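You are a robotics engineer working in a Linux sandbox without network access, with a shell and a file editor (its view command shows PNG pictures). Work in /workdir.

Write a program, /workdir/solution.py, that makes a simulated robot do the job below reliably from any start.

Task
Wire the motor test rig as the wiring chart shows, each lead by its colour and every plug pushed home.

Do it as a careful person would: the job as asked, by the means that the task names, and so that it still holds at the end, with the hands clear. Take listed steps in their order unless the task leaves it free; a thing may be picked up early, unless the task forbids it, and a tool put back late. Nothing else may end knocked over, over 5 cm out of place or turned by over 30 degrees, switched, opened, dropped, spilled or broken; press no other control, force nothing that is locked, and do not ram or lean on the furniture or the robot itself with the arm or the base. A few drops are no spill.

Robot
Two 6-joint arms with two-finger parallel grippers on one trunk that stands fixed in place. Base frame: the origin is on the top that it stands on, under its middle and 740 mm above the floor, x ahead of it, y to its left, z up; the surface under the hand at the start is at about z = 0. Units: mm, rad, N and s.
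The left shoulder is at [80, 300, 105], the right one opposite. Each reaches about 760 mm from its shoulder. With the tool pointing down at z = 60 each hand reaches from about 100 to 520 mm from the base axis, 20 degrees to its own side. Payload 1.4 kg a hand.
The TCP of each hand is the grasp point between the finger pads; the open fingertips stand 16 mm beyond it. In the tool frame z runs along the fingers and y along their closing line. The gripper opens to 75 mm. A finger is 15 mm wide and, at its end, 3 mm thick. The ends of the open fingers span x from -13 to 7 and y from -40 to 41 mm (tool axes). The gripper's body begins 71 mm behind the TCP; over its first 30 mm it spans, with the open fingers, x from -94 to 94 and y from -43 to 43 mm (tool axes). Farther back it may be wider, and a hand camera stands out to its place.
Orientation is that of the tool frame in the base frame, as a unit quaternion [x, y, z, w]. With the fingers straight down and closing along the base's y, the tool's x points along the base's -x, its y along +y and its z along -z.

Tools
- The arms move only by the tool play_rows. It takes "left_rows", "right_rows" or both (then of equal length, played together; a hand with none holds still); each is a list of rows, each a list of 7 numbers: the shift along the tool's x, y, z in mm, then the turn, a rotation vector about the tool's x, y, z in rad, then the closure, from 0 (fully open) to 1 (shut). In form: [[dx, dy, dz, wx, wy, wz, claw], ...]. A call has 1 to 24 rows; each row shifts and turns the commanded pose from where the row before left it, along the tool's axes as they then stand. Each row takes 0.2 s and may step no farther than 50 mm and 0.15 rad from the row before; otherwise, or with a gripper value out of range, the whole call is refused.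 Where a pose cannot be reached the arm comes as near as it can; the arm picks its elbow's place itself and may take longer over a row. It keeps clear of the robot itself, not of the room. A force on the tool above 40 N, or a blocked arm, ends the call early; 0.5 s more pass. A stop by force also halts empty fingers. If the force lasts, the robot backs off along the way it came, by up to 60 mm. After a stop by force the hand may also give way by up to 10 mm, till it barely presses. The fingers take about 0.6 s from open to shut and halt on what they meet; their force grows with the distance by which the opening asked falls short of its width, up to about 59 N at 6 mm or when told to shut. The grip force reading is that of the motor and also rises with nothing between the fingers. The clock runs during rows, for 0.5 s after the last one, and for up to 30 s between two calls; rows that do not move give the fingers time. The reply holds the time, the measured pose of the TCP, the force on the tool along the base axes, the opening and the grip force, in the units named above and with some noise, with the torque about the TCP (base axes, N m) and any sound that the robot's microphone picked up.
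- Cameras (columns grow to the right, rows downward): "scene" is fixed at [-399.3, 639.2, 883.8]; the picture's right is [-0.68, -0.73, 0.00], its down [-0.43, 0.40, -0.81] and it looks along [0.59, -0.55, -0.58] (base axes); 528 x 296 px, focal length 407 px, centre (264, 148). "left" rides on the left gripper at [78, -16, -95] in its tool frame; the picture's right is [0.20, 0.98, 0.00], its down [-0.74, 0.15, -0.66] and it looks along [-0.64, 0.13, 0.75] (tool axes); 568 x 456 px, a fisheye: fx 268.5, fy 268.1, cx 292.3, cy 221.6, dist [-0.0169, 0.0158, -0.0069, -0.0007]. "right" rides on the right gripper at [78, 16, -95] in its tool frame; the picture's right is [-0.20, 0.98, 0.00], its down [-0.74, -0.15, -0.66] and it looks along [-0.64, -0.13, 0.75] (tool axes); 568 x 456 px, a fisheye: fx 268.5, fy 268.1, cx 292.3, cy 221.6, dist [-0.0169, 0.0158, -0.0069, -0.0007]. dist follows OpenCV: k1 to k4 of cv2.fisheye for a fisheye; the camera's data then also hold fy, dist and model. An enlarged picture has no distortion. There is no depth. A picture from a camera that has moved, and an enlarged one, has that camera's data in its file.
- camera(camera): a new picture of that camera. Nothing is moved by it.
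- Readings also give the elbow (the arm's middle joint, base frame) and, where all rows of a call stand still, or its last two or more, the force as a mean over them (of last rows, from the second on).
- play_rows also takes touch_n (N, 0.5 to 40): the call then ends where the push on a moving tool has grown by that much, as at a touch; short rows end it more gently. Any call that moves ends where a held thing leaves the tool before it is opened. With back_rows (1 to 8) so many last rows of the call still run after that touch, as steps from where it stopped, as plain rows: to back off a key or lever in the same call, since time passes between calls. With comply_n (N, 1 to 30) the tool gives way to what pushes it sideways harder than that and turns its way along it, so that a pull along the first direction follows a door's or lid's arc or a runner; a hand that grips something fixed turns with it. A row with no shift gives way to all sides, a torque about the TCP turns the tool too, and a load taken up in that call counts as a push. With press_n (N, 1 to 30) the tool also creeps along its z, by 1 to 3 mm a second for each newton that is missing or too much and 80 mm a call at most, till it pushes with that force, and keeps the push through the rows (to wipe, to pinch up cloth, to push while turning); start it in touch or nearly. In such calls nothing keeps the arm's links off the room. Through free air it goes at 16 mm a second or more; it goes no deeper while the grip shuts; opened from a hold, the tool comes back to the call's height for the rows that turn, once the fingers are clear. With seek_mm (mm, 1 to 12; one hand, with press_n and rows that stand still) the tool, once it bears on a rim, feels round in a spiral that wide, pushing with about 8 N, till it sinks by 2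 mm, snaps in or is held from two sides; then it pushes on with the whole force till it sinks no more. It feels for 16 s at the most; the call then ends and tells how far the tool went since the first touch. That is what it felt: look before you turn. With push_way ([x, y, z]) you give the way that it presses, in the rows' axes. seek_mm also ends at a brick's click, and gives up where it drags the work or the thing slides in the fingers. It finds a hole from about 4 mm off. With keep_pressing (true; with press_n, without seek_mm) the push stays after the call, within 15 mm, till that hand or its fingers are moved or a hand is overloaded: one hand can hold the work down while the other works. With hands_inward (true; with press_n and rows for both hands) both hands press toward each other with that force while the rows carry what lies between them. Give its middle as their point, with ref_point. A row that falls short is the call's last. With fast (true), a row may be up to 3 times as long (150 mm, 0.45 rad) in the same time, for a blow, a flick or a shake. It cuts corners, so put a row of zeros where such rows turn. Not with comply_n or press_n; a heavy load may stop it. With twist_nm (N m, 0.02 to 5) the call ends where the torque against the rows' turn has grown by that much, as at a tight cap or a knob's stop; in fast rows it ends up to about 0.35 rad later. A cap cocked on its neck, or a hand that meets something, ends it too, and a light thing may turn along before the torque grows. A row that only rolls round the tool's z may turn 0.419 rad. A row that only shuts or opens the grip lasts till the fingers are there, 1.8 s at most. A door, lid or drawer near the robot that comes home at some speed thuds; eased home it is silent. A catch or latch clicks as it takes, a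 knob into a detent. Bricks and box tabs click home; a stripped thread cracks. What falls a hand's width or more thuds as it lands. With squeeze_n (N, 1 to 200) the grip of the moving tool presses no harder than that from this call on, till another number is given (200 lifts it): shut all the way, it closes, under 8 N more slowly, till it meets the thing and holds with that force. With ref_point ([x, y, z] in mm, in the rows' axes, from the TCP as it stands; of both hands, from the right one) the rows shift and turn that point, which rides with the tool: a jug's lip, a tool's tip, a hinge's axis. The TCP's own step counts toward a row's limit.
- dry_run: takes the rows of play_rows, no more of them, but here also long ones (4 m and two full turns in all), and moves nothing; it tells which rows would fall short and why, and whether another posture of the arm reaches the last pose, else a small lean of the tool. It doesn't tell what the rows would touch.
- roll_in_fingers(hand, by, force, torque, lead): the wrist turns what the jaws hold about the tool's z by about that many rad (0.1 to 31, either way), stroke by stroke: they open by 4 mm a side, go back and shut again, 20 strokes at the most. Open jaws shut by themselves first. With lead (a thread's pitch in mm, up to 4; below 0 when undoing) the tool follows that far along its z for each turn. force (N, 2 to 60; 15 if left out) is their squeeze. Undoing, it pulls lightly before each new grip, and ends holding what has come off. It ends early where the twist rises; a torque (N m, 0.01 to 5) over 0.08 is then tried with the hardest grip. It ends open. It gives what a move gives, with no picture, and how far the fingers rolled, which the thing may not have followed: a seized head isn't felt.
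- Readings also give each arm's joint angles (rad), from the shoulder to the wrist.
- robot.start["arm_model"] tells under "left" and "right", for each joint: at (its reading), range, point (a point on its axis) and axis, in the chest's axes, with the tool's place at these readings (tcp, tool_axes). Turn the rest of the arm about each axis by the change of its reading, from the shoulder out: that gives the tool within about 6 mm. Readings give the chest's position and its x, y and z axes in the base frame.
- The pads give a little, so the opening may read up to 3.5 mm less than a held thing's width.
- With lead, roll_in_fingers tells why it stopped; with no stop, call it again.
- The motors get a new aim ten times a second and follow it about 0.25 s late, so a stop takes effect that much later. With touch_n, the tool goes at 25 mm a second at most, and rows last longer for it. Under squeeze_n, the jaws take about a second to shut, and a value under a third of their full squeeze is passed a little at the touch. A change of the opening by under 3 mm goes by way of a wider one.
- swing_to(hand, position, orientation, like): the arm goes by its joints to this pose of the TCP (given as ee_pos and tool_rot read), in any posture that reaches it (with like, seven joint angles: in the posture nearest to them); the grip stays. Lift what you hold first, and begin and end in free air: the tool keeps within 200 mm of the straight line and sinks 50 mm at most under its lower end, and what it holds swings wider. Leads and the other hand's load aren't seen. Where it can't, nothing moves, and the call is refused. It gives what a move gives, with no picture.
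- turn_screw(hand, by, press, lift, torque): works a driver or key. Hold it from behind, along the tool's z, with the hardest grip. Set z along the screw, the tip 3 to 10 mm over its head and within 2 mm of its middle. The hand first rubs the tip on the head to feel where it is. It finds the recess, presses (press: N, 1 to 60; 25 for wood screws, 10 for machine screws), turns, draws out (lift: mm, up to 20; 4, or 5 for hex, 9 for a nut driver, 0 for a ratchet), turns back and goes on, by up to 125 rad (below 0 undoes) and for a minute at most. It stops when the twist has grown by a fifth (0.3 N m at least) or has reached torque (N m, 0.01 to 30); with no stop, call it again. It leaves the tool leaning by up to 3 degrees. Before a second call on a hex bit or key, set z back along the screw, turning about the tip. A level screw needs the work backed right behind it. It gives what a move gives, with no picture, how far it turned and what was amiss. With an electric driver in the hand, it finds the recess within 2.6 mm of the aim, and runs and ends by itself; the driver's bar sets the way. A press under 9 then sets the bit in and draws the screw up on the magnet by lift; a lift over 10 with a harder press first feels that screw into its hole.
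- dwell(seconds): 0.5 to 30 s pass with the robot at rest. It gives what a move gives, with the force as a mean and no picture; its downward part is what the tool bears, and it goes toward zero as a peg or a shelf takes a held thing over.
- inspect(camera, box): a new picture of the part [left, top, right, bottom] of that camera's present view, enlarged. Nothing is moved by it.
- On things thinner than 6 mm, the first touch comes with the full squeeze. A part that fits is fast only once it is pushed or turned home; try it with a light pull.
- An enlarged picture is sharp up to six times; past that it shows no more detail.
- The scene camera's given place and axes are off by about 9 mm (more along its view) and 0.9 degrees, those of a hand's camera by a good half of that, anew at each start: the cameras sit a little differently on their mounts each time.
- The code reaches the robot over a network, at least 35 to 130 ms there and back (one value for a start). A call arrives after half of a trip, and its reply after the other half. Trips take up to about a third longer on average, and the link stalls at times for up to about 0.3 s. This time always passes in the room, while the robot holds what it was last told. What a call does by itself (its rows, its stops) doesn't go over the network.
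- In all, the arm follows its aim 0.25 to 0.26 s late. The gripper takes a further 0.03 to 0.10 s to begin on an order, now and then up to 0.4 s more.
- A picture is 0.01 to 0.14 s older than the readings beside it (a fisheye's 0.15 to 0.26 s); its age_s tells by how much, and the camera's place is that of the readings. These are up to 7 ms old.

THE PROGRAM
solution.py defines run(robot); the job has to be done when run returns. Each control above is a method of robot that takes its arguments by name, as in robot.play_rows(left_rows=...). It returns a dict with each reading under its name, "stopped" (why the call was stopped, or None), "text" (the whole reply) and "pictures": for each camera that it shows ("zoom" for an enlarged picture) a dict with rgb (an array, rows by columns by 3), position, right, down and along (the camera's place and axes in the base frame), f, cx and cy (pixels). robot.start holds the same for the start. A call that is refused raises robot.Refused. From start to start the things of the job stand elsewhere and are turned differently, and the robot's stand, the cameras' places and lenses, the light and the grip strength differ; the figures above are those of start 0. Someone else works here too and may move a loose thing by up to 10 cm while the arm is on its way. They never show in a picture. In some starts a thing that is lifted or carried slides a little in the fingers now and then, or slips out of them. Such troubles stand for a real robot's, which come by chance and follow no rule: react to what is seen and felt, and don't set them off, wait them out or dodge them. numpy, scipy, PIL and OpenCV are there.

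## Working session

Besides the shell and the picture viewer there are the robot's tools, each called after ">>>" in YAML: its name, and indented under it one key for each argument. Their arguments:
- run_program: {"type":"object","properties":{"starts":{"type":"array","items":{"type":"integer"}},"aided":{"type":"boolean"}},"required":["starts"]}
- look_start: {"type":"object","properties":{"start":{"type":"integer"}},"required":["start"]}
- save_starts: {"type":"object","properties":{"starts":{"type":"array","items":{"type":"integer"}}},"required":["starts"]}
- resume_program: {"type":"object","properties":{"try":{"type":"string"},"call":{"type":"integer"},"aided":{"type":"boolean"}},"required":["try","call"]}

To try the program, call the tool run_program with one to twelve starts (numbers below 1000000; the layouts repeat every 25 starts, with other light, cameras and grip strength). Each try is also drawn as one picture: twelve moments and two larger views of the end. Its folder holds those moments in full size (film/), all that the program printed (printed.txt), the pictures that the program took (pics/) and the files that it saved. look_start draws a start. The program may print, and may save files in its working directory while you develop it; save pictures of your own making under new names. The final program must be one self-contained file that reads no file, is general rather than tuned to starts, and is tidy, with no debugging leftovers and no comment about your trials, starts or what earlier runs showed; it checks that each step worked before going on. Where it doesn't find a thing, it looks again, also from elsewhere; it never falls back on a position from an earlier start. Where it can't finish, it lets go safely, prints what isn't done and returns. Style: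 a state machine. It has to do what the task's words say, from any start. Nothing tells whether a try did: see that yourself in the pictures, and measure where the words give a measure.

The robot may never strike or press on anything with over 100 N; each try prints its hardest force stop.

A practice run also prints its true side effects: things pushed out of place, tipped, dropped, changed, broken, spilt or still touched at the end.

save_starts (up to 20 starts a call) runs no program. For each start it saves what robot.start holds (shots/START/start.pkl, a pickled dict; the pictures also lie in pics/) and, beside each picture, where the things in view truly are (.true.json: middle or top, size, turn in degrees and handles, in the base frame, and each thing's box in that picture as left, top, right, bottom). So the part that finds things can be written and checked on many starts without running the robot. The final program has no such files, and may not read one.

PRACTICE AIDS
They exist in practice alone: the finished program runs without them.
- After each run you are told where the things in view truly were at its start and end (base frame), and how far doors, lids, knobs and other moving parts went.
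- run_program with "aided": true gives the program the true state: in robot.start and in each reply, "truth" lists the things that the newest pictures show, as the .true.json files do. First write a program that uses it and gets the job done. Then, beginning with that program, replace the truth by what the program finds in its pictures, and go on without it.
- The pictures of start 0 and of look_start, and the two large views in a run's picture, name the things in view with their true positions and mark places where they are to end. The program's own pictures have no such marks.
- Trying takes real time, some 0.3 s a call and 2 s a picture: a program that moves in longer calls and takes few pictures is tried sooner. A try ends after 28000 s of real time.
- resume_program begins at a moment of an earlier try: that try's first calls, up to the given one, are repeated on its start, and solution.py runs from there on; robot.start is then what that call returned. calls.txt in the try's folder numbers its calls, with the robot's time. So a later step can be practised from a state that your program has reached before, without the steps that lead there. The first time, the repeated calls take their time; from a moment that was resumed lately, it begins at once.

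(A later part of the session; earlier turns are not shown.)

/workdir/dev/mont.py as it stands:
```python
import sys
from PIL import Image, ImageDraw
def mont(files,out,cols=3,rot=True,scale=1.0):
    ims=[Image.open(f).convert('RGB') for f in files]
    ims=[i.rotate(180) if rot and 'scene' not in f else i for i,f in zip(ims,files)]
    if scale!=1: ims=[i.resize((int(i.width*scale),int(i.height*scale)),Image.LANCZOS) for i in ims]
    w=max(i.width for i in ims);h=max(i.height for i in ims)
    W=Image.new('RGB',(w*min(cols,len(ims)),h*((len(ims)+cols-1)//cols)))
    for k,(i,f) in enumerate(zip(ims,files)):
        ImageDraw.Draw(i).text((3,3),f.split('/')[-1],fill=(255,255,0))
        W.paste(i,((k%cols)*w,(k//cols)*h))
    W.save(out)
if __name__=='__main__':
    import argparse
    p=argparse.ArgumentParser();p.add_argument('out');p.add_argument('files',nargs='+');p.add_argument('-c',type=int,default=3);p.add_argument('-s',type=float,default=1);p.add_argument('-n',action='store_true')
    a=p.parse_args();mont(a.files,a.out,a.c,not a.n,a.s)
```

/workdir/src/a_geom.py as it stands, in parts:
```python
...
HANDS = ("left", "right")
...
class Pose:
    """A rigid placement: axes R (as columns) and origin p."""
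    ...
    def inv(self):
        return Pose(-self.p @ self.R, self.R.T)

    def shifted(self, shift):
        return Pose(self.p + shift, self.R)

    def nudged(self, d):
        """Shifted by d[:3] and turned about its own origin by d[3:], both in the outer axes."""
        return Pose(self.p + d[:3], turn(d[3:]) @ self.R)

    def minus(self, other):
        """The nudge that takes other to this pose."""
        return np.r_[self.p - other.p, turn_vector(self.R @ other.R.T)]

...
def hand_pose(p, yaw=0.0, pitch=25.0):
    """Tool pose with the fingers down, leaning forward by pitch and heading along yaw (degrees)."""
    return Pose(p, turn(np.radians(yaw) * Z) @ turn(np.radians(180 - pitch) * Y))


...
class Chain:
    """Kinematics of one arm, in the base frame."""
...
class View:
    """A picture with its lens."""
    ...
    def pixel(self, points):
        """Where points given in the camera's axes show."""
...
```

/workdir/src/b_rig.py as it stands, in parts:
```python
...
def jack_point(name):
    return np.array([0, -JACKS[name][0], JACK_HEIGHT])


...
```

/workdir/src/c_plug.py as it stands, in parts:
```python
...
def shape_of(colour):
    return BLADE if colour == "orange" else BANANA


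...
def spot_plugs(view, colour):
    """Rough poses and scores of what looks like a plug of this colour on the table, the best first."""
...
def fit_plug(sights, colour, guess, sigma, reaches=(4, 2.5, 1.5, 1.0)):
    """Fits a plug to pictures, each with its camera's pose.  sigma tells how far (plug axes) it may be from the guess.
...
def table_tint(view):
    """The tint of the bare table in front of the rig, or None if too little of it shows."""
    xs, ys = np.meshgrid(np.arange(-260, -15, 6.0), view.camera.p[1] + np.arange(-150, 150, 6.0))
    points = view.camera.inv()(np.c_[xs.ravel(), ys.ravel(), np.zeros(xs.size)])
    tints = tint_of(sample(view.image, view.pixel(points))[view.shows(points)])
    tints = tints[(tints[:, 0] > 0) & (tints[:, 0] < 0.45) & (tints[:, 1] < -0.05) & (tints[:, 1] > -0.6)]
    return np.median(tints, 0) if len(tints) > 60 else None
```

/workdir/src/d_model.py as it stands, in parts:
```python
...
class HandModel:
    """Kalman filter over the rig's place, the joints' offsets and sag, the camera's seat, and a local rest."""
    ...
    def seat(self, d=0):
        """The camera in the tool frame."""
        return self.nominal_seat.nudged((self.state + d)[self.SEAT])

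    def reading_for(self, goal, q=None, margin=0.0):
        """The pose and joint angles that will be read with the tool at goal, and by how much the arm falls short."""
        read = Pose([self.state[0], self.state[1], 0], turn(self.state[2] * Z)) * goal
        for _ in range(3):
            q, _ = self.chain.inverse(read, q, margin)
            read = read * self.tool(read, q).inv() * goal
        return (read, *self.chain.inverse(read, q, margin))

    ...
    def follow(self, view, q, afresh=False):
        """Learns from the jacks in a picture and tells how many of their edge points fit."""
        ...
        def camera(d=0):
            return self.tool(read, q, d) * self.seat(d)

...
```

View /workdir/tmp/a.png

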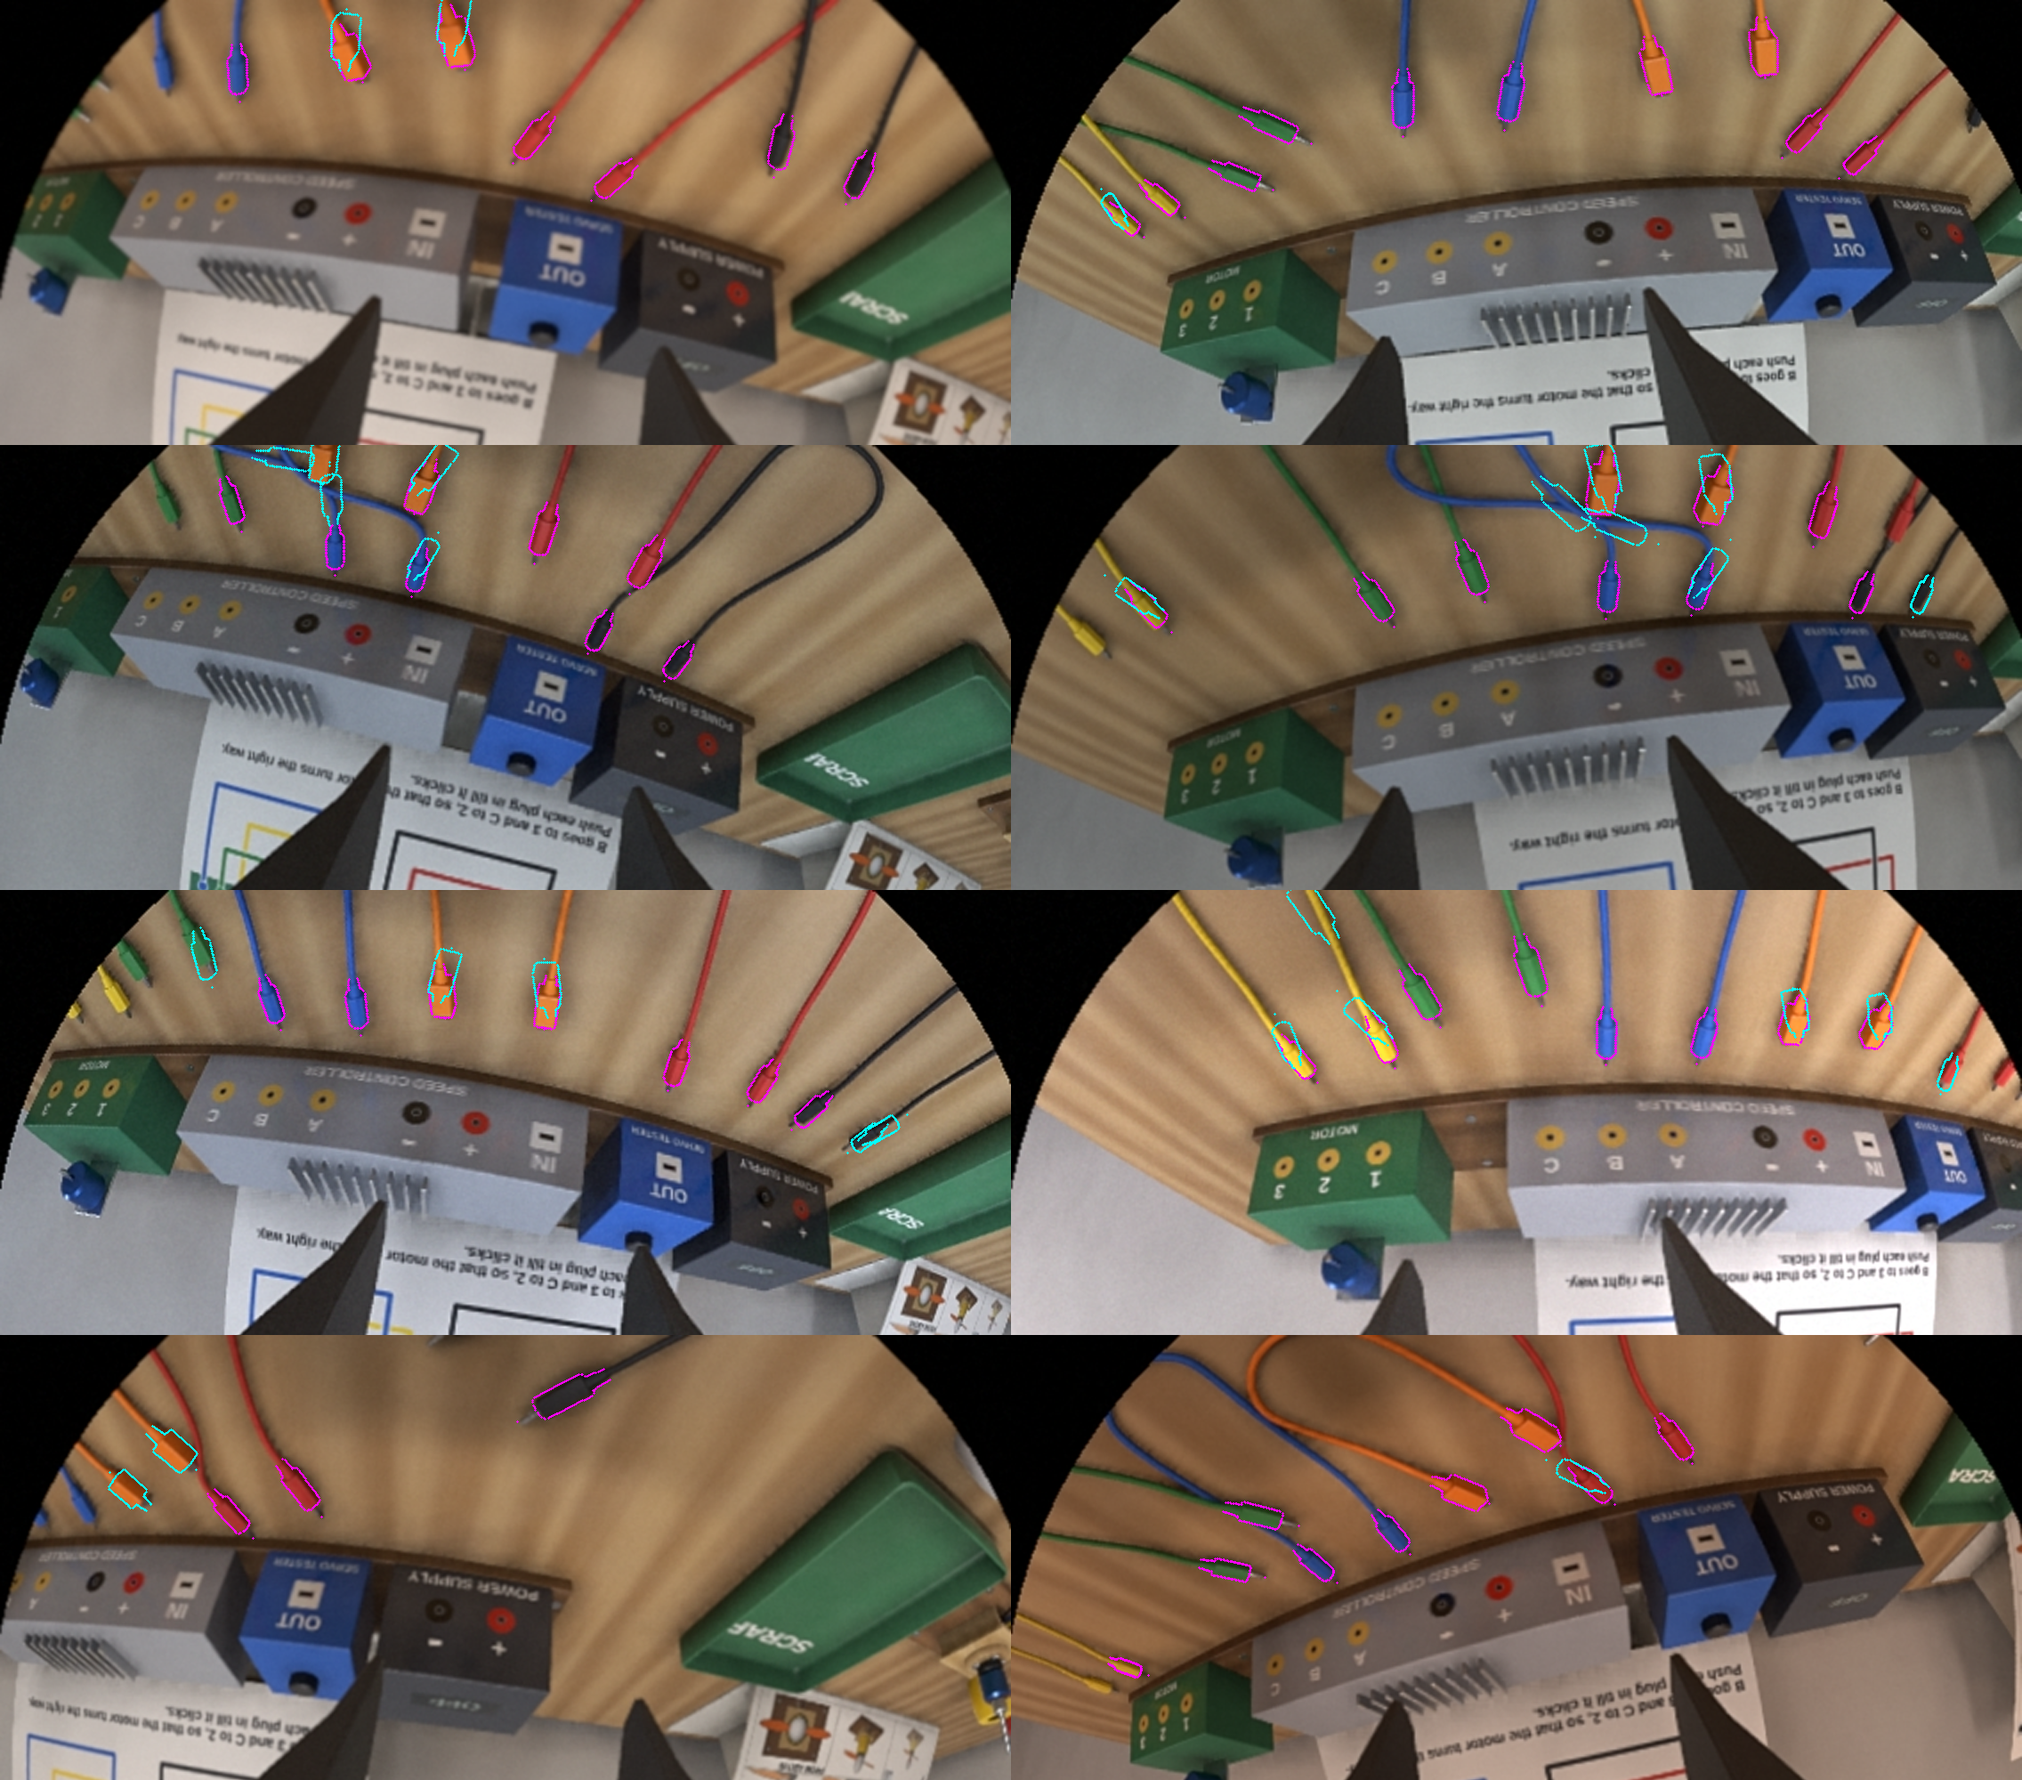

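```bash
cd /workdir; cat > src/e_arm.py <<'EOF'


# ---------------------------------------------------------------- one arm

FULL_OPENING = 75.0
FINGER = [np.array(part, float) for part in (  # convex parts of the finger on +y, when shut, in the tool frame
    [(7, 0, 16), (7, 3.4, 16), (-1, 0, 14.5), (-1, 3, 14.5), (-9, 0, 7), (-22, 0, -9), (-22, 6, -9), (7, 0, -9), (7, 8, -9)],
    [(-22, 0, -9), (-22, 6, -9), (7, 0, -9), (7, 8, -9), (8, 25.5, -54), (8, 25.5, -75), (8, 0, -75), (-65, 0, -75), (-50, 25, -75)])]
PALM = np.array([(x, y, z) for x in (0, -90) for y in (-62, 62) for z in (-70, -135)], float)


class Arm:
    """Moves one hand in the rig frame and takes its pictures."""

    def __init__(self, robot, hand):
        self.robot, self.hand, self.reply = robot, hand, robot.start
        chain = Chain(robot.start["arm_model"][hand], np.array(robot.start["chest position"], float))
        self.model = HandModel(chain, self.read.inv() * View(robot.start["pictures"][hand]).as_read)
        self.closure = 0.0
        self.wood = None

    def reading(self, name):
        return self.reply[f"{self.hand}_{name}"]

    @property
    def read(self):
        return Pose(self.reading("ee_pos"), Rotation.from_quat(self.reading("tool_rot")).as_matrix())

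    @property
    def q(self):
        return np.array(self.reading("joint angles"), float)[self.model.chain.joints]

    @property
    def width(self):
        return self.reading("gripper_width")

    @property
    def tool(self):
        return self.model.tool(self.read, self.q)

    def play(self, rows, **options):
        rows = [[float(v) for v in (*row, self.closure)] for row in rows]
        for first in range(0, len(rows), 24):
            self.reply = self.robot.play_rows(**{f"{self.hand}_rows": rows[first:first + 24]}, **options)
            if self.reply["stopped"]:
                break
        return self.reply["stopped"]

    def rows_through(self, readings, step):
        rows, at = [], self.read
        for goal in readings:
            way = goal.minus(at)
            count = max(1, int(np.ceil(max(np.linalg.norm(way[:3]) / step, np.linalg.norm(way[3:]) / 0.13))))
            for _ in range(count):
                rows.append(np.r_[way[:3] @ at.R, way[3:] @ at.R] / count)
                at = at.nudged(way / count)
        return rows

    def move(self, *goals, step=30, rest=1, **options):
        """Goes through these tool poses in straight lines."""
        readings = [self.model.reading_for(goal, self.q)[0] for goal in goals]
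        return self.play(self.rows_through(readings, step) + [np.zeros(6)] * rest, **options)

    def open_to(self, opening):
        self.closure = float(np.clip(1 - opening / FULL_OPENING, 0, 1))

    def hide_fingers(self, view, margin):
        """Marks where the hand itself is in the picture."""
        into_camera, hidden = self.model.seat().inv(), np.zeros(view.clear.shape, np.uint8)
        parts = [(part + self.width / 2 * Y) * (1, side, 1) for part in FINGER for side in (-1, 1)] + [PALM]
        for part in parts:
            points = into_camera(np.linspace(part[:, None], part[None], 7).reshape(-1, 3))
            pixels = np.clip(view.pixel(points[points[:, 2] > 5]), -5000, 5000)
            cv2.fillConvexPoly(hidden, cv2.convexHull(pixels.round().astype(np.int32)), 1)
        view.clear *= cv2.distanceTransform(1 - hidden, cv2.DIST_L2, 3) > margin * view.focal[0] / 120

    def place(self, view):
        view.tool = self.model.tool(view.as_read * self.model.nominal_seat.inv(), self.q)
        view.camera = view.tool * self.model.seat()

    def look(self, afresh=False):
        """A wide picture, which also tells the hand where it is."""
        view = self.wide = View(self.robot.camera(camera=self.hand)["pictures"][self.hand])
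        self.hide_fingers(view, 2.0)
        view.fitting = self.model.follow(view, self.q, afresh)
        self.place(view)
        wood = table_tint(view)
        view.wood = self.wood = self.wood if wood is None else wood
        return view

    def look_closely(self, point, size, margin=0.5):
        """An enlarged picture of so many mm around a point of the rig frame."""
        point = (self.tool * self.model.seat()).inv()(point)
        half = size / 2 * self.wide.focal[0] / np.linalg.norm(point)
        rows, columns = self.wide.clear.shape
        u, v = np.clip(self.wide.pixel(point), half + 1, (columns - half - 1, rows - half - 1))
        box = [int(round(value)) for value in (u - half, v - half, u + half, v + half)]
        view = View(self.robot.inspect(camera=self.hand, box=box)["pictures"]["zoom"])
        self.hide_fingers(view, margin)
        self.place(view)
        view.wood = self.wood
        return view
EOF
cat > dev/rec.py <<'EOF'


# ---- development only: record every call
import pickle as _pickle, time as _time
np.set_printoptions(suppress=True, linewidth=220, precision=2)
class _Recorder:
    def __init__(s, robot):
        s._r = robot; s.start = robot.start; s.Refused = robot.Refused; s.calls = []; s.f = open('calls.pkl', 'wb')
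        _pickle.dump(robot.start, s.f)
    def __getattr__(s, name):
        def call(**kw):
            try: r = getattr(s._r, name)(**kw)
            except s.Refused as e:
                _pickle.dump((name, kw, str(e)), s.f); s.calls.append(name); raise
            s.calls.append(name)
            slim = dict(r, pictures={k: {a: b for a, b in p.items() if a != 'rgb'} for k, p in r.get('pictures', {}).items()})
            _pickle.dump((name, kw, slim), s.f); s.f.flush()
            return r
        return call
_run = run
def run(robot):
    _run(robot if hasattr(robot, 'replaying') else _Recorder(robot))
EOF
cat > dev/e4.py <<'EOF'

PITCH=30.
def grip_for(plug,shape,pitch=PITCH,back=6.):
    hold=hand_pose([0,0,0],0,pitch); pad=hold.R@np.array([6,0,16.])+4.7*Z+0.2*X
    return plug*hold.shifted((back-shape.body)*X-pad)
def show(a,tag,goal=None):
    e=goal.minus(a.tool) if goal else np.zeros(6)
    print(len(a.robot.calls),tag,'t',a.reply['t'],'tool',a.tool.p,'err',e[:3],np.degrees(e[3:]),'F',a.reading('contact_force'),'w',a.width,a.reading('gripper_force'),a.reply['stopped'])
def settle(a,goal,tag,n=4):
    for i in range(n):
        if np.linalg.norm(goal.minus(a.tool)[:3])<0.4: break
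        a.move(goal); show(a,tag,goal)
def run(robot):
    A={h:Arm(robot,h) for h in HANDS}; a=A['right']; l=A['left']
    for i,(p,yaw,pitch) in enumerate([((290,-120,170),0,30),((300,-300,170),15,20),((350,-150,100),20,25)]):
        a.play(a.rows_through([hand_pose(p,yaw,pitch)],35)+[np.zeros(6)]); v=a.look(afresh=i==0); print('fit',v.fitting,a.model.state[12:15])
        if i==0: first=v
    l.play(l.rows_through([hand_pose((300,150,170),0,30)],35)+[np.zeros(6)]); v=l.look(afresh=True); print('fit',v.fitting)
    l.play(l.rows_through([hand_pose((300,300,170),-15,20)],35)+[np.zeros(6)]); v=l.look(); print('fit',v.fitting)
    for colour,jack,pick in (('blue','controller B',0),('blue','motor 3',0),('orange','controller IN',1)):
        shape=shape_of(colour); yy={'controller B':-350,'motor 3':-420,'controller IN':-280}[jack]
        a.open_to(30); a.move(hand_pose((-110,yy,130),0,15)); v=a.look()
        c=[(p,s) for p,s in spot_plugs(v,colour) if s>.7]; print(colour,[(p.p,round(np.degrees(p.heading)),s) for p,s in c])
        plug=min(c,key=lambda c:abs(c[0].p[1]-yy))[0]
        plug,share,n=fit_plug([(v,v.camera)],colour,plug,[4,4,.1,.01,.01,.2])
        goal=grip_for(plug,shape).shifted(30*Z); a.move(goal); show(a,'hover',goal); v=a.look(); z=a.look_closely(plug(-15*X),80)
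        plug,share,n=fit_plug([(z,z.camera)],colour,plug,[4,4,.1,.01,.01,.2]); print('plug',plug.p,np.degrees(plug.heading),share,n)
        goal=grip_for(plug,shape).shifted(5*Z); a.move(goal,step=15); show(a,'low',goal); settle(a,goal,'low',2)
        v=a.look(); z=a.look_closely(plug(-15*X),60)
        p2,share,n=fit_plug([(z,z.camera)],colour,plug,[4,4,.1,.01,.01,.2]); print('plug',p2.p,np.degrees(p2.heading),share,n)
        goal=grip_for(p2,shape)
        if jack=='controller B':
            a.move(goal.shifted(-8*Z),step=2,rest=0,touch_n=4); show(a,'touch',goal); print(a.reply['text'])
            a.play([np.zeros(6)]*3); show(a,'still',goal); v=a.look(); z=a.look_closely(plug(-15*X),60)
        else:
            a.move(goal,step=15); show(a,'down',goal); settle(a,goal,'down',2)
        a.open_to(0); a.play([np.zeros(6)]*3); show(a,'shut',goal)
        v=a.look(); z=a.look_closely(plug(-15*X),60)
        p3,share,n=fit_plug([(z,z.camera)],colour,p2,[4,4,.1,.01,.01,.2]); print('plug',p3.p,np.degrees(p3.heading),share,n)
        held=z.tool.inv()*p3
        home=Pose(jack_point(jack))*held.inv()
        pre=home.shifted(-(shape.pin+6)*X)
        a.move(a.tool.shifted(45*Z)); show(a,'lift'); z=a.look_closely((a.tool*held)(-15*X),60)
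        a.move(pre.shifted(-25*X+5*Z),pre); show(a,'pre',pre); v=a.look(); show(a,'seen',pre); print(v.fitting); settle(a,pre,'pre'); v=a.look(); show(a,'seen',pre)
        z=a.look_closely((a.tool*held)(-15*X),60)
        h2,share,n=fit_plug([(z,a.model.seat())],colour,held,[3,1,3,.05,.1,.03]); print('in hand',(held.inv()*h2).minus(Pose()),share,n)
        if jack=='controller B':
            l.move(hand_pose(jack_point(jack)+(-75,215,50),-80,45)); l.look(); l.look_closely(jack_point(jack)+(-30,0,20),150)
        way=a.tool.R.T@X
        a.move(pre.shifted(8*X),step=2,rest=0,touch_n=5); show(a,'in',home); print(a.reply['text'])
        a.play([np.zeros(6)]*3,press_n=20,seek_mm=4,push_way=way.tolist()); show(a,'seek',home); print(a.reply['text'])
        v=a.look(); show(a,'seen',home); z=a.look_closely((a.tool*held)(-15*X),60)
        if jack=='controller B':
            l.look_closely(jack_point(jack)+(-30,0,20),150)
        a.play([np.zeros(6)]*8,press_n=25,push_way=way.tolist()); show(a,'press',home); print(a.reply['text'][-300:])
        a.play([np.zeros(6)]*3); show(a,'still',home)
        a.open_to(24); a.play([np.zeros(6)]*3); show(a,'open',home)
        v=a.look(); z=a.look_closely((a.tool*held)(-15*X),60)
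        a.move(a.tool.shifted(40*Z-10*X)); v=a.look(); z=a.look_closely(jack_point(jack)-15*X,80)
        if jack=='controller B':
            l.look_closely(jack_point(jack)+(-20,0,0),100)
            l.play(l.rows_through([hand_pose((300,300,170),-15,20)],35))
    a.move(hand_pose((-140,-400,170),0,20)); a.look()
EOF
cat > build.sh <<'EOF'
#!/bin/bash
# build.sh main.py [norec]
cd /workdir; cat src/a_geom.py src/b_rig.py src/c_plug.py src/d_model.py src/e_arm.py $1 > solution.py
[ -z "$2" ] && cat dev/rec.py >> solution.py
python3 -m py_compile solution.py
EOF
chmod +x build.sh; ./build.sh dev/e4.py
```

```text
(no output)
```

>>> run_program:
  starts: [0]

```text
start 0: the program crashed; ended at 17 s after 13 calls; force stops 0; side effects: none; picture: runs/008_start0/film.png
truly, at the start (base frame, mm): red lead middle [291.0, 144.0, 4.0]; red plug middle [415.0, 137.0, 6.0], turned -107.0 degrees; red plug middle [396.0, 80.0, 6.0], turned -109.0 degrees; black lead middle [224.0, 207.0, 3.0]; black plug middle [335.0, 275.0, 6.0], turned -69.0 degrees; black plug middle [341.0, 216.0, 6.0], turned -70.0 degrees; orange lead middle [252.0, -19.0, 4.0]; orange plug middle [327.0, 34.0, 6.0], turned -74.0 degrees; orange plug middle [343.0, -24.0, 6.0], turned -76.0 degrees; yellow lead middle [247.0, -370.0, 4.0]; yellow plug middle [355.0, -356.0, 6.0], turned -96.0 degrees; yellow plug middle [357.0, -408.0, 6.0], turned -98.0 degrees; blue lead middle [244.0, -95.0, 5.0]; blue plug middle [359.0, -104.0, 6.0], turned -107.0 degrees; blue plug middle [348.0, -161.0, 6.0], turned -109.0 degrees; green lead middle [260.0, -315.0, 3.0]
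truly, at the end (base frame, mm): red lead middle [291.0, 144.0, 4.0]; red plug middle [415.0, 137.0, 6.0], turned -107.0 degrees; red plug middle [396.0, 80.0, 6.0], turned -109.0 degrees; black lead middle [224.0, 207.0, 3.0]; black plug middle [335.0, 275.0, 6.0], turned -69.0 degrees; black plug middle [341.0, 216.0, 6.0], turned -70.0 degrees; orange lead middle [252.0, -19.0, 4.0]; orange plug middle [327.0, 34.0, 6.0], turned -74.0 degrees; orange plug middle [343.0, -24.0, 6.0], turned -76.0 degrees; yellow lead middle [247.0, -370.0, 4.0]; yellow plug middle [355.0, -356.0, 6.0], turned -96.0 degrees; yellow plug middle [357.0, -408.0, 6.0], turned -98.0 degrees; blue lead middle [244.0, -95.0, 5.0]; blue plug middle [359.0, -104.0, 6.0], turned -107.0 degrees; blue plug middle [348.0, -161.0, 6.0], turned -109.0 degrees; green lead middle [260.0, -315.0, 3.0]
fit 337 [-1.02 -0.08 -1.79]
fit 236 [-0.53  0.02 -2.42]
fit 261 [-0.36  1.81 -4.62]
fit 253
fit 115
blue [(array([ -73.44, -351.92,    5.5 ]), -15, np.float32(0.9856154)), (array([ -87.44, -407.92,    5.5 ]), -15, np.float32(0.969949))]
Traceback (most recent call last):
  File "solution.py", line 805, in run
    _run(robot if hasattr(robot, 'replaying') else _Recorder(robot))
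    ~~~~^^^^^^^^^^^^^^^^^^^^^^^^^^^^^^^^^^^^^^^^^^^^^^^^^^^^^^^^^^^^
  File "solution.py", line 746, in run
    goal=grip_for(plug,shape).shifted(30*Z); a.move(goal); show(a,'hover',goal); v=a.look(); z=a.look_closely(plug(-15*X),80)
                                                           ~~~~^^^^^^^^^^^^^^^^
  File "solution.py", line 728, in show
    print(len(a.robot.calls),tag,'t',a.reply['t'],'tool',a.tool.p,'err',e[:3],np.degrees(e[3:]),'F',a.reading('contact_force'),'w',a.width,a.reading('gripper_force'),a.reply['stopped'])
          ~~~^^^^^^^^^^^^^^^
TypeError: object of type 'function' has no len()
```

```bash
cd /workdir; sed -i "s/hasattr(robot, 'replaying')/type(robot).__name__ == 'Replay'/" dev/rec.py; ./build.sh dev/e4.py
```

```text
(no output)
```

>>> run_program:
  starts: [0]

```text
start 0: the program crashed; ended at 105 s after 95 calls; force stops 1, the hardest at 47 N; side effects: none; picture: runs/009_start0/film.png
truly, at the start (base frame, mm): red lead middle [291.0, 144.0, 4.0]; red plug middle [415.0, 137.0, 6.0], turned -107.0 degrees; red plug middle [396.0, 80.0, 6.0], turned -109.0 degrees; black lead middle [224.0, 207.0, 3.0]; black plug middle [335.0, 275.0, 6.0], turned -69.0 degrees; black plug middle [341.0, 216.0, 6.0], turned -70.0 degrees; orange lead middle [252.0, -19.0, 4.0]; orange plug middle [327.0, 34.0, 6.0], turned -74.0 degrees; orange plug middle [343.0, -24.0, 6.0], turned -76.0 degrees; yellow lead middle [247.0, -370.0, 4.0]; yellow plug middle [355.0, -356.0, 6.0], turned -96.0 degrees; yellow plug middle [357.0, -408.0, 6.0], turned -98.0 degrees; blue lead middle [244.0, -95.0, 5.0]; blue plug middle [359.0, -104.0, 6.0], turned -107.0 degrees; blue plug middle [348.0, -161.0, 6.0], turned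 -109.0 degrees; green lead middle [260.0, -315.0, 3.0]
truly, at the end (base frame, mm): red lead middle [291.0, 144.0, 4.0]; red plug middle [415.0, 137.0, 6.0], turned -107.0 degrees; red plug middle [396.0, 80.0, 6.0], turned -109.0 degrees; black lead middle [224.0, 207.0, 3.0]; black plug middle [335.0, 275.0, 6.0], turned -69.0 degrees; black plug middle [341.0, 216.0, 6.0], turned -70.0 degrees; orange lead middle [285.0, -183.0, 7.0]; orange plug middle [281.0, -93.0, 6.0], turned -14.0 degrees; orange plug middle [331.0, -105.0, 7.0], turned -13.0 degrees; yellow lead middle [247.0, -370.0, 4.0]; yellow plug middle [355.0, -356.0, 6.0], turned -95.0 degrees; yellow plug middle [357.0, -408.0, 6.0], turned -98.0 degrees; blue lead middle [332.0, -268.0, 15.0]; blue plug middle [429.0, -167.0, 45.0], turned -90.0 degrees; blue plug middle [418.0, -410.0, 6.0], turned -142.0 degrees; green lead middle [260.0, -315.0, 3.0]
95.3 tool [ -30.99 -648.68   55.91] err [ 8.25 -2.66 -0.95] [  0.14 -16.23   2.44] F [-9.7, -2.2, 3.6] w 9.9 58.6 None
t: 95.3
left_ee_pos: [299.9, 299.5, 169.8]
left_tool_rot: [0.129, 0.976, -0.023, 0.171]
left_contact_force: [0.4, 0.4, -0.6]
left_mean force: [-0.65, 0.46, -0.36]
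left_ft_torque: [0.0, 0.02, -0.04]
left_gripper_width: 75.0
left_gripper_force: 0.1
left_joint angles: [-0.016, -0.253, 0.0, 1.862, 1.197, 1.478, -0.264]
left_elbow: [13.9, 298.9, 361.1]
right_ee_pos: [414.0, -405.2, 55.5]
right_tool_rot: [0.055, 0.989, -0.013, 0.137]
right_contact_force: [-9.7, -2.2, 3.6]
right_mean force: [-13.07, 0.48, -0.8]
right_ft_torque: [-0.11, 0.41, -0.15]
right_gripper_width: 9.9
right_gripper_force: 58.6
right_joint angles: [-0.286, 0.309, 0.0, 1.731, 0.826, 1.534, -0.169]
right_elbow: [156.0, -328.0, 357.0]
right joints allow a turn about the tool's z of: [2.269, -1.92]
the right tool went since the first touch: [4.3, -0.1, 4.5]
chest position: [0.0, -0.0, 105.0]
chest axes: [[1.0, 0.0, 0.0], [0.0, 1.0, 0.0], [0.0, 0.0, 1.0]]
84 seen t 95.3 tool [ -36.03 -651.24   54.55] err [13.3  -0.1   0.41] [  0.24 -16.47   2.53] F [-9.7, -2.2, 3.6] w 9.9 58.6 None
86 press t 98.0 tool [ -33.31 -650.5    56.2 ] err [10.57 -0.85 -1.24] [ -0.45 -21.03   2.34] F [-29.9, -3.8, 5.4] w 9.9 58.6 None
ipper_force: 58.6
right_joint angles: [-0.278, 0.389, 0.0, 1.616, 0.942, 1.543, -0.164]
right_elbow: [175.0, -332.9, 349.1]
right joints allow a turn about the tool's z of: [2.269, -1.92]
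chest position: [0.0, -0.0, 105.0]
chest axes: [[1.0, 0.0, 0.0001], [0.0, 1.0, -0.0001], [-0.0001, 0.0001, 1.0]]
87 still t 99.2 tool [ -33.31 -650.5    56.2 ] err [10.57 -0.85 -1.24] [ -0.45 -21.03   2.34] F [-29.2, -2.8, 5.7] w 9.9 58.8 None
88 open t 100.7 tool [ -33.72 -655.86   57.  ] err [10.98  4.52 -2.04] [  0.28 -21.05   3.13] F [-30.0, -9.0, 5.5] w 22.8 0.1 None
orange []
Traceback (most recent call last):
  File "solution.py", line 805, in run
    _run(robot if type(robot).__name__ == 'Replay' else _Recorder(robot))
    ~~~~^^^^^^^^^^^^^^^^^^^^^^^^^^^^^^^^^^^^^^^^^^^^^^^^^^^^^^^^^^^^^^^^^
  File "solution.py", line 744, in run
    plug=min(c,key=lambda c:abs(c[0].p[1]-yy))[0]
         ~~~^^^^^^^^^^^^^^^^^^^^^^^^^^^^^^^^^^
ValueError: min() iterable argument is empty
```

```bash
cd /workdir; grep -v -E "^(left_|right_|chest|t:|right joints|ipper)" runs/009_start0/printed.txt | cut -c1-230 | head -90; ls runs/009_start0/pics | grep png | tr '\n' ' '
```

```text
fit 337 [-1.02 -0.08 -1.79]
fit 234 [-0.77 -0.09 -2.27]
fit 254 [-0.91  2.22 -4.31]
fit 254
fit 114
blue [(array([ -75.44, -351.35,    5.5 ]), -15, np.float32(0.9929724)), (array([ -87.44, -407.35,    5.5 ]), -15, np.float32(0.979433))]
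13 hover t 16.8 tool [ -99.72 -344.81   48.43] err [ 0.4   0.09 -0.76] [0.14 0.02 0.27] F [0.9, -1.0, 1.3] w 30.3 0.1 None
plug [ -78.8  -350.52    5.47] -17.50707521547991 0.9315068493150684 68
16 low t 18.6 tool [-101.05 -344.95   20.75] err [0.37 1.38 1.98] [-0.18  0.08  0.16] F [-0.5, 0.1, 3.1] w 30.3 0.1 None
17 low t 19.6 tool [-100.15 -343.06   22.75] err [-0.53 -0.51 -0.03] [ 0.17 -0.23  0.01] F [-0.5, -2.1, -0.9] w 30.3 0.0 None
18 low t 20.7 tool [-100.44 -343.34   22.66] err [-0.24 -0.22  0.06] [ 0.17 -0.23  0.01] F [1.1, 1.6, -0.3] w 30.3 0.1 None
plug [ -80.22 -349.63    5.45] -17.381273673335592 0.676923076923077 44
21 touch t 22.1 tool [-100.72 -344.27   21.51] err [-1.35  1.53 -3.75] [0.33 0.26 0.14] F [0.6, -1.1, -0.5] w 30.3 0.1 stopped in row 2 (right hand): the force on the tool changed by as much as was asked; the commanded pose now li
stopped in row 2 (right hand): the force on the tool changed by as much as was asked; the commanded pose now lies on the row's line, as far along as the tool got
22 still t 23.4 tool [-100.62 -344.27   21.51] err [-1.45  1.53 -3.75] [0.33 0.26 0.14] F [-0.6, 0.0, -1.6] w 30.3 0.0 None
25 shut t 25.2 tool [-100.63 -343.3    21.82] err [-1.45  0.56 -4.06] [ 0.26  0.33 -0.02] F [-1.6, -0.2, 0.1] w 9.7 59.2 None
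plug [ -77.91 -348.71    5.43] -15.069319211894884 0.9354838709677419 29
28 lift t 27.0 tool [-101.42 -343.25   65.86] err [0. 0. 0.] [0. 0. 0.] F [-1.5, -2.6, -1.2] w 9.7 59.0 None
30 pre t 28.8 tool [ -43.11 -412.6    60.14] err [ 0.61 -0.1  -0.92] [-0.17  0.1   0.44] F [-1.7, -0.1, 1.0] w 9.7 59.6 None
31 seen t 28.8 tool [ -43.9  -411.82   61.67] err [ 1.41 -0.88 -2.44] [-0.34  0.11  0.31] F [-1.7, -0.1, 1.0] w 9.7 59.6 None
235
32 pre t 30.1 tool [ -42.21 -412.78   59.93] err [-0.28  0.08 -0.71] [-0.27 -0.01 -0.02] F [-1.5, 0.2, 1.0] w 9.7 59.3 None
33 pre t 31.1 tool [ -41.99 -412.58   58.29] err [-0.51 -0.11  0.93] [ 0.18 -0.16 -0.38] F [0.4, 0.1, 0.9] w 9.7 59.1 None
34 pre t 32.2 tool [ -42.66 -412.97   58.61] err [0.17 0.28 0.61] [-0.05 -0.01  0.03] F [2.9, 1.2, 0.6] w 9.7 59.1 None
35 pre t 33.2 tool [ -42.08 -412.07   59.86] err [-0.42 -0.63 -0.64] [-0.15  0.1   0.  ] F [-0.2, -1.2, -1.4] w 9.7 59.2 None
36 seen t 33.2 tool [ -41.88 -413.07   59.4 ] err [-0.61  0.37 -0.17] [-0.16  0.09  0.16] F [-0.2, -1.2, -1.4] w 9.7 59.2 None
in hand [ 0.83 -0.12 -0.07 -0.    0.01 -0.01] 0.9032258064516129 28
41 in t 38.1 tool [ -40.19 -412.41   59.25] err [16.7  -0.29 -0.03] [-0.04  0.09  0.19] F [2.2, 0.2, 0.3] w 9.7 58.9 stopped in row 3 (right hand): the force on the tool changed by as much as was asked; the commanded pose now lies
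stopped in row 3 (right hand): the force on the tool changed by as much as was asked; the commanded pose now lies on the row's line, as far along as the tool got
42 seek t 43.3 tool [ -23.93 -413.66   61.58] err [ 0.44  0.96 -2.36] [-0.35 -8.98 -1.31] F [3.0, 2.0, 3.5] w 9.7 59.0 stopped in row 3 (right hand): it sank and bears again, or is held from two sides; the commanded pose is now th
the right tool went since the first touch: [8.4, -0.5, 0.8]
heard: snap
stopped in row 3 (right hand): it sank and bears again, or is held from two sides; the commanded pose is now the measured one
43 seen t 43.3 tool [ -23.82 -412.26   62.43] err [ 0.33 -0.43 -3.21] [-0.44 -8.88 -1.51] F [3.0, 2.0, 3.5] w 9.7 59.0 stopped in row 3 (right hand): it sank and bears again, or is held from two sides; the commanded pose is now th
46 press t 46.1 tool [ -23.39 -413.55   62.75] err [-0.1   0.85 -3.53] [ -0.69 -16.37  -1.37] F [-19.1, 1.5, 21.7] w 9.7 58.6 None
ripper_force: 58.6
47 still t 47.4 tool [ -23.39 -413.55   62.75] err [-0.1   0.85 -3.53] [ -0.67 -16.37  -1.48] F [-18.4, 2.2, 22.4] w 9.7 58.8 None
48 open t 48.8 tool [ -23.21 -407.85   63.42] err [-0.28 -4.84 -4.19] [ -1.85 -16.46  -2.39] F [-14.7, 6.3, 24.8] w 23.1 0.1 None
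blue [(array([ -35.  , -435.43,    5.5 ]), 0, np.float32(0.9902366))]
58 hover t 57.0 tool [ -61.18 -434.64   50.18] err [ 1.55 -0.93 -2.52] [-0.19 -0.    0.47] F [-0.2, 1.0, 0.4] w 29.6 0.1 None
plug [ -39.6  -436.79    5.47] -1.9081484850161958 0.7702702702702703 57
61 low t 58.7 tool [ -61.26 -436.49   23.66] err [-1.3   0.5  -0.98] [-0.01  0.27 -0.16] F [-0.4, -0.2, 3.8] w 29.6 0.0 None
62 low t 59.8 tool [ -61.98 -436.07   22.48] err [-0.59  0.09  0.2 ] [-0.04  0.16 -0.05] F [-1.8, -1.1, 2.7] w 29.6 0.0 None
63 low t 60.9 tool [ -62.19 -435.69   22.47] err [-0.38 -0.3   0.2 ] [-0.04  0.16 -0.05] F [0.3, -0.4, 2.1] w 29.6 0.1 None
plug [ -40.27 -435.61    5.45] -1.529694731784696 0.671875 43
66 down t 62.4 tool [ -61.76 -435.55   18.5 ] err [-1.42  0.59 -0.75] [0.41 0.32 0.36] F [-1.5, -1.7, 4.4] w 29.6 0.1 None
67 down t 63.4 tool [ -61.86 -435.93   17.89] err [-1.33  0.97 -0.15] [-0.19  0.08  0.33] F [-0.5, -0.9, 3.9] w 29.6 0.1 None
68 down t 64.5 tool [ -61.93 -434.92   17.79] err [-1.25 -0.04 -0.04] [0.01 0.19 0.02] F [-1.1, -3.5, 4.2] w 29.6 0.0 None
69 shut t 66.0 tool [ -61.63 -432.55   17.24] err [-1.55 -2.4   0.51] [-0.42  0.34 -0.09] F [-1.0, -0.3, 3.6] w 9.9 58.8 None
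plug [ -38.96 -431.62    5.42] 0.34828784151046854 0.9 18
72 lift t 67.7 tool [ -65.98 -434.84   58.44] err [0. 0. 0.] [0. 0. 0.] F [0.2, 0.0, -1.8] w 9.9 58.9 None
74 pre t 70.5 tool [ -43.27 -648.97   54.71] err [ 1.54 -2.38  0.25] [-0.38 -0.36 -0.42] F [-1.6, 1.0, 0.0] w 9.9 58.7 None
75 seen t 70.5 tool [ -44.7  -649.43   54.86] err [ 2.96 -1.91  0.1 ] [-0.44 -0.54 -0.47] F [-1.6, 1.0, 0.0] w 9.9 58.7 None
84
76 pre t 71.8 tool [ -40.66 -651.19   55.13] err [-1.08 -0.16 -0.17] [-0.18  0.26 -0.04] F [-0.5, -0.3, 0.3] w 9.9 59.4 None
77 pre t 72.9 tool [ -40.84 -651.71   55.19] err [-0.89  0.36 -0.23] [-0.18  0.01 -0.04] F [-1.6, 0.8, -0.6] w 9.9 58.7 None
78 pre t 73.9 tool [ -41.67 -650.75   54.4 ] err [-0.06 -0.6   0.56] [ 0.3  -0.12 -0.04] F [1.9, -1.1, -0.1] w 9.9 58.9 None
79 pre t 75.0 tool [ -41.67 -651.44   54.96] err [-0.06  0.09 -0.  ] [0.16 0.25 0.05] F [6.0, -2.8, 0.3] w 9.9 59.2 None
80 seen t 75.0 tool [ -41.68 -649.93   54.93] err [-0.05 -1.42  0.03] [ 0.01  0.18 -0.03] F [6.0, -2.8, 0.3] w 9.9 59.2 None
in hand [-0.07 -0.34  0.03 -0.    0.02 -0.01] 0.9 18
82 in t 76.6 tool [ -41.6  -650.33   54.75] err [18.86 -1.02  0.21] [-0.1  -0.06 -0.06] F [0.9, -0.8, 0.0] w 9.9 59.3 stopped in row 3 (right hand): the force on the tool changed by as much as was asked; the commanded pose now lie
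stopped in row 3 (right hand): the force on the tool changed by as much as was asked; the commanded pose now lies on the row's line, as far along as the tool got
83 seek t 95.3 tool [ -30.99 -648.68   55.91] err [ 8.25 -2.66 -0.95] [  0.14 -16.23   2.44] F [-9.7, -2.2, 3.6] w 9.9 58.6 None
the right tool went since the first touch: [4.3, -0.1, 4.5]
84 seen t 95.3 tool [ -36.03 -651.24   54.55] err [13.3  -0.1   0.41] [  0.24 -16.47   2.53] F [-9.7, -2.2, 3.6] w 9.9 58.6 None
86 press t 98.0 tool [ -33.31 -650.5    56.2 ] err [10.57 -0.85 -1.24] [ -0.45 -21.03   2.34] F [-29.9, -3.8, 5.4] w 9.9 58.6 None
87 still t 99.2 tool [ -33.31 -650.5    56.2 ] err [10.57 -0.85 -1.24] [ -0.45 -21.03   2.34] F [-29.2, -2.8, 5.7] w 9.9 58.8 None
88 open t 100.7 tool [ -33.72 -655.86   57.  ] err [10.98  4.52 -2.04] [  0.28 -21.05   3.13] F [-30.0, -9.0, 5.5] w 22.8 0.1 None
orange []
Traceback (most recent call last):
  File "solution.py", line 805, in run
    _run(robot if type(robot).__name__ == 'Replay' else _Recorder(robot))
    ~~~~^^^^^^^^^^^^^^^^^^^^^^^^^^^^^^^^^^^^^^^^^^^^^^^^^^^^^^^^^^^^^^^^^
  File "solution.py", line 744, in run
    plug=min(c,key=lambda c:abs(c[0].p[1]-yy))[0]
         ~~~^^^^^^^^^^^^^^^^^^^^^^^^^^^^^^^^^^
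ValueError: min() iterable argument is empty
000_left.png 000_right.png 000_scene.png 002_right.png 005_right.png 007_right.png 009_left.png 012_left.png 014_right.png 016_right.png 017_zoom.png 022_right.png 023_zoom.png 026_right.png 027_zoom.png 030_right.png 031_zoom.png 033_zoom.png 036_right.png 041_right.png 042_zoom.png 045_left.png 046_zoom.png 050_right.png 051_zoom.png 052_zoom.png 057_right.png 058_zoom.png 060_right.png 061_zoom.png 062_zoom.png 066_right.png 068_right.png 069_zoom.png 074_right.png 075_zoom.png 081_right.png 082_zoom.png 084_zoom.png 086_right.png 092_right.png 093_zoom.png 097_right.png 098_zoom.png 103_right.png 104_zoom.png 106_right.png 107_zoom.png 109_right.png 
```

```bash
cd /workdir; P=runs/009_start0/pics; python3 dev/mont.py tmp/a.png $P/031_zoom.png $P/042_zoom.png $P/046_zoom.png $P/051_zoom.png $P/052_zoom.png $P/058_zoom.png $P/061_zoom.png $P/062_zoom.png -c 4 -s 0.75
```

```text
(no output)
```

View /workdir/tmp/a.png

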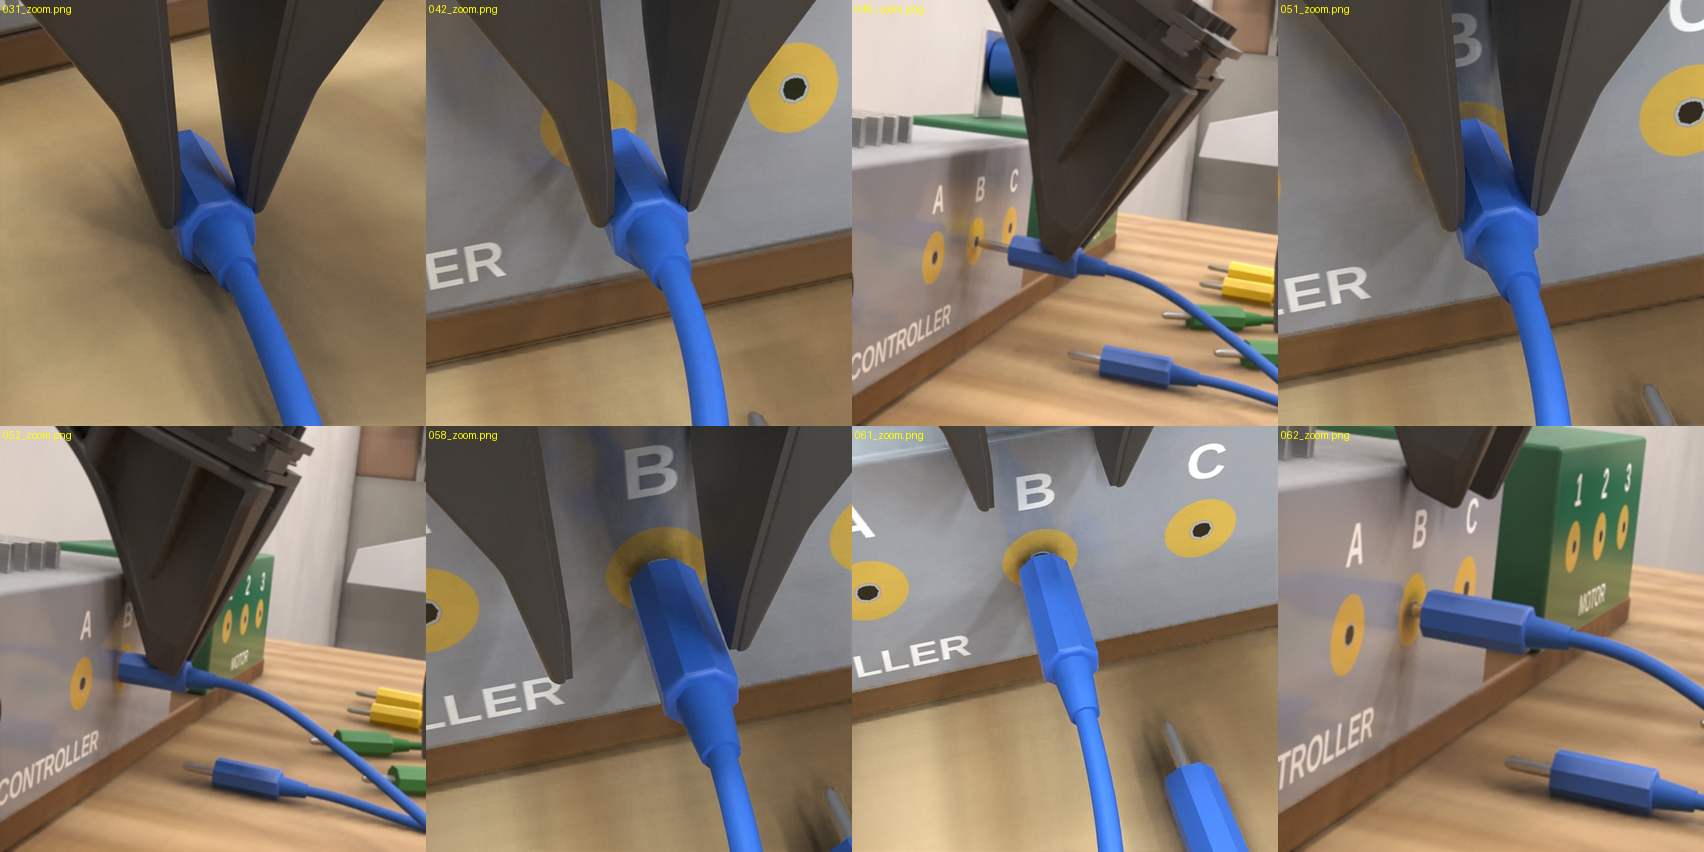

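```bash
cd /workdir; P=runs/009_start0/pics; python3 dev/mont.py tmp/a.png $P/068_right.png $P/082_zoom.png $P/093_zoom.png $P/098_zoom.png $P/104_zoom.png $P/107_zoom.png $P/109_right.png $P/092_right.png -c 4 -s 0.7; grep -n -E "stopped|heard" runs/009_start0/printed.txt | cut -c1-300 | tail -8; sed -n 60,100p runs/009_start0/calls.txt | cut -c1-220
```

```text
48:41 in t 38.1 tool [ -40.19 -412.41   59.25] err [16.7  -0.29 -0.03] [-0.04  0.09  0.19] F [2.2, 0.2, 0.3] w 9.7 58.9 stopped in row 3 (right hand): the force on the tool changed by as much as was asked; the commanded pose now lies on the row's line, as far along as the tool got
69:stopped in row 3 (right hand): the force on the tool changed by as much as was asked; the commanded pose now lies on the row's line, as far along as the tool got
70:42 seek t 43.3 tool [ -23.93 -413.66   61.58] err [ 0.44  0.96 -2.36] [-0.35 -8.98 -1.31] F [3.0, 2.0, 3.5] w 9.7 59.0 stopped in row 3 (right hand): it sank and bears again, or is held from two sides; the commanded pose is now the measured one
94:heard: snap
95:stopped in row 3 (right hand): it sank and bears again, or is held from two sides; the commanded pose is now the measured one
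96:43 seen t 43.3 tool [ -23.82 -412.26   62.43] err [ 0.33 -0.43 -3.21] [-0.44 -8.88 -1.51] F [3.0, 2.0, 3.5] w 9.7 59.0 stopped in row 3 (right hand): it sank and bears again, or is held from two sides; the commanded pose is now the measured one
128:82 in t 76.6 tool [ -41.6  -650.33   54.75] err [18.86 -1.02  0.21] [-0.1  -0.06 -0.06] F [0.9, -0.8, 0.0] w 9.9 59.3 stopped in row 3 (right hand): the force on the tool changed by as much as was asked; the commanded pose now lies on the row's line, as far along as the tool got
149:stopped in row 3 (right hand): the force on the tool changed by as much as was asked; the commanded pose now lies on the row's line, as far along as the tool got
60 57.4 s inspect
61 58.7 s play_rows
62 59.8 s play_rows
63 60.9 s play_rows
64 61.0 s camera
65 61.2 s inspect
66 62.4 s play_rows
67 63.4 s play_rows
68 64.5 s play_rows
69 66.0 s play_rows
70 66.1 s camera
71 66.3 s inspect
72 67.7 s play_rows
73 67.8 s inspect
74 70.5 s play_rows
75 70.6 s camera
76 71.8 s play_rows
77 72.9 s play_rows
78 73.9 s play_rows
79 75.0 s play_rows
80 75.1 s camera
81 75.3 s inspect
82 76.6 s play_rows
83 95.3 s play_rows
84 95.4 s camera
85 95.7 s inspect
86 98.0 s play_rows
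87 99.2 s play_rows
88 100.7 s play_rows
89 100.8 s camera
90 101.0 s inspect
91 102.3 s play_rows
92 102.5 s camera
93 102.7 s inspect
94 104.4 s play_rows
95 104.6 s camera
```

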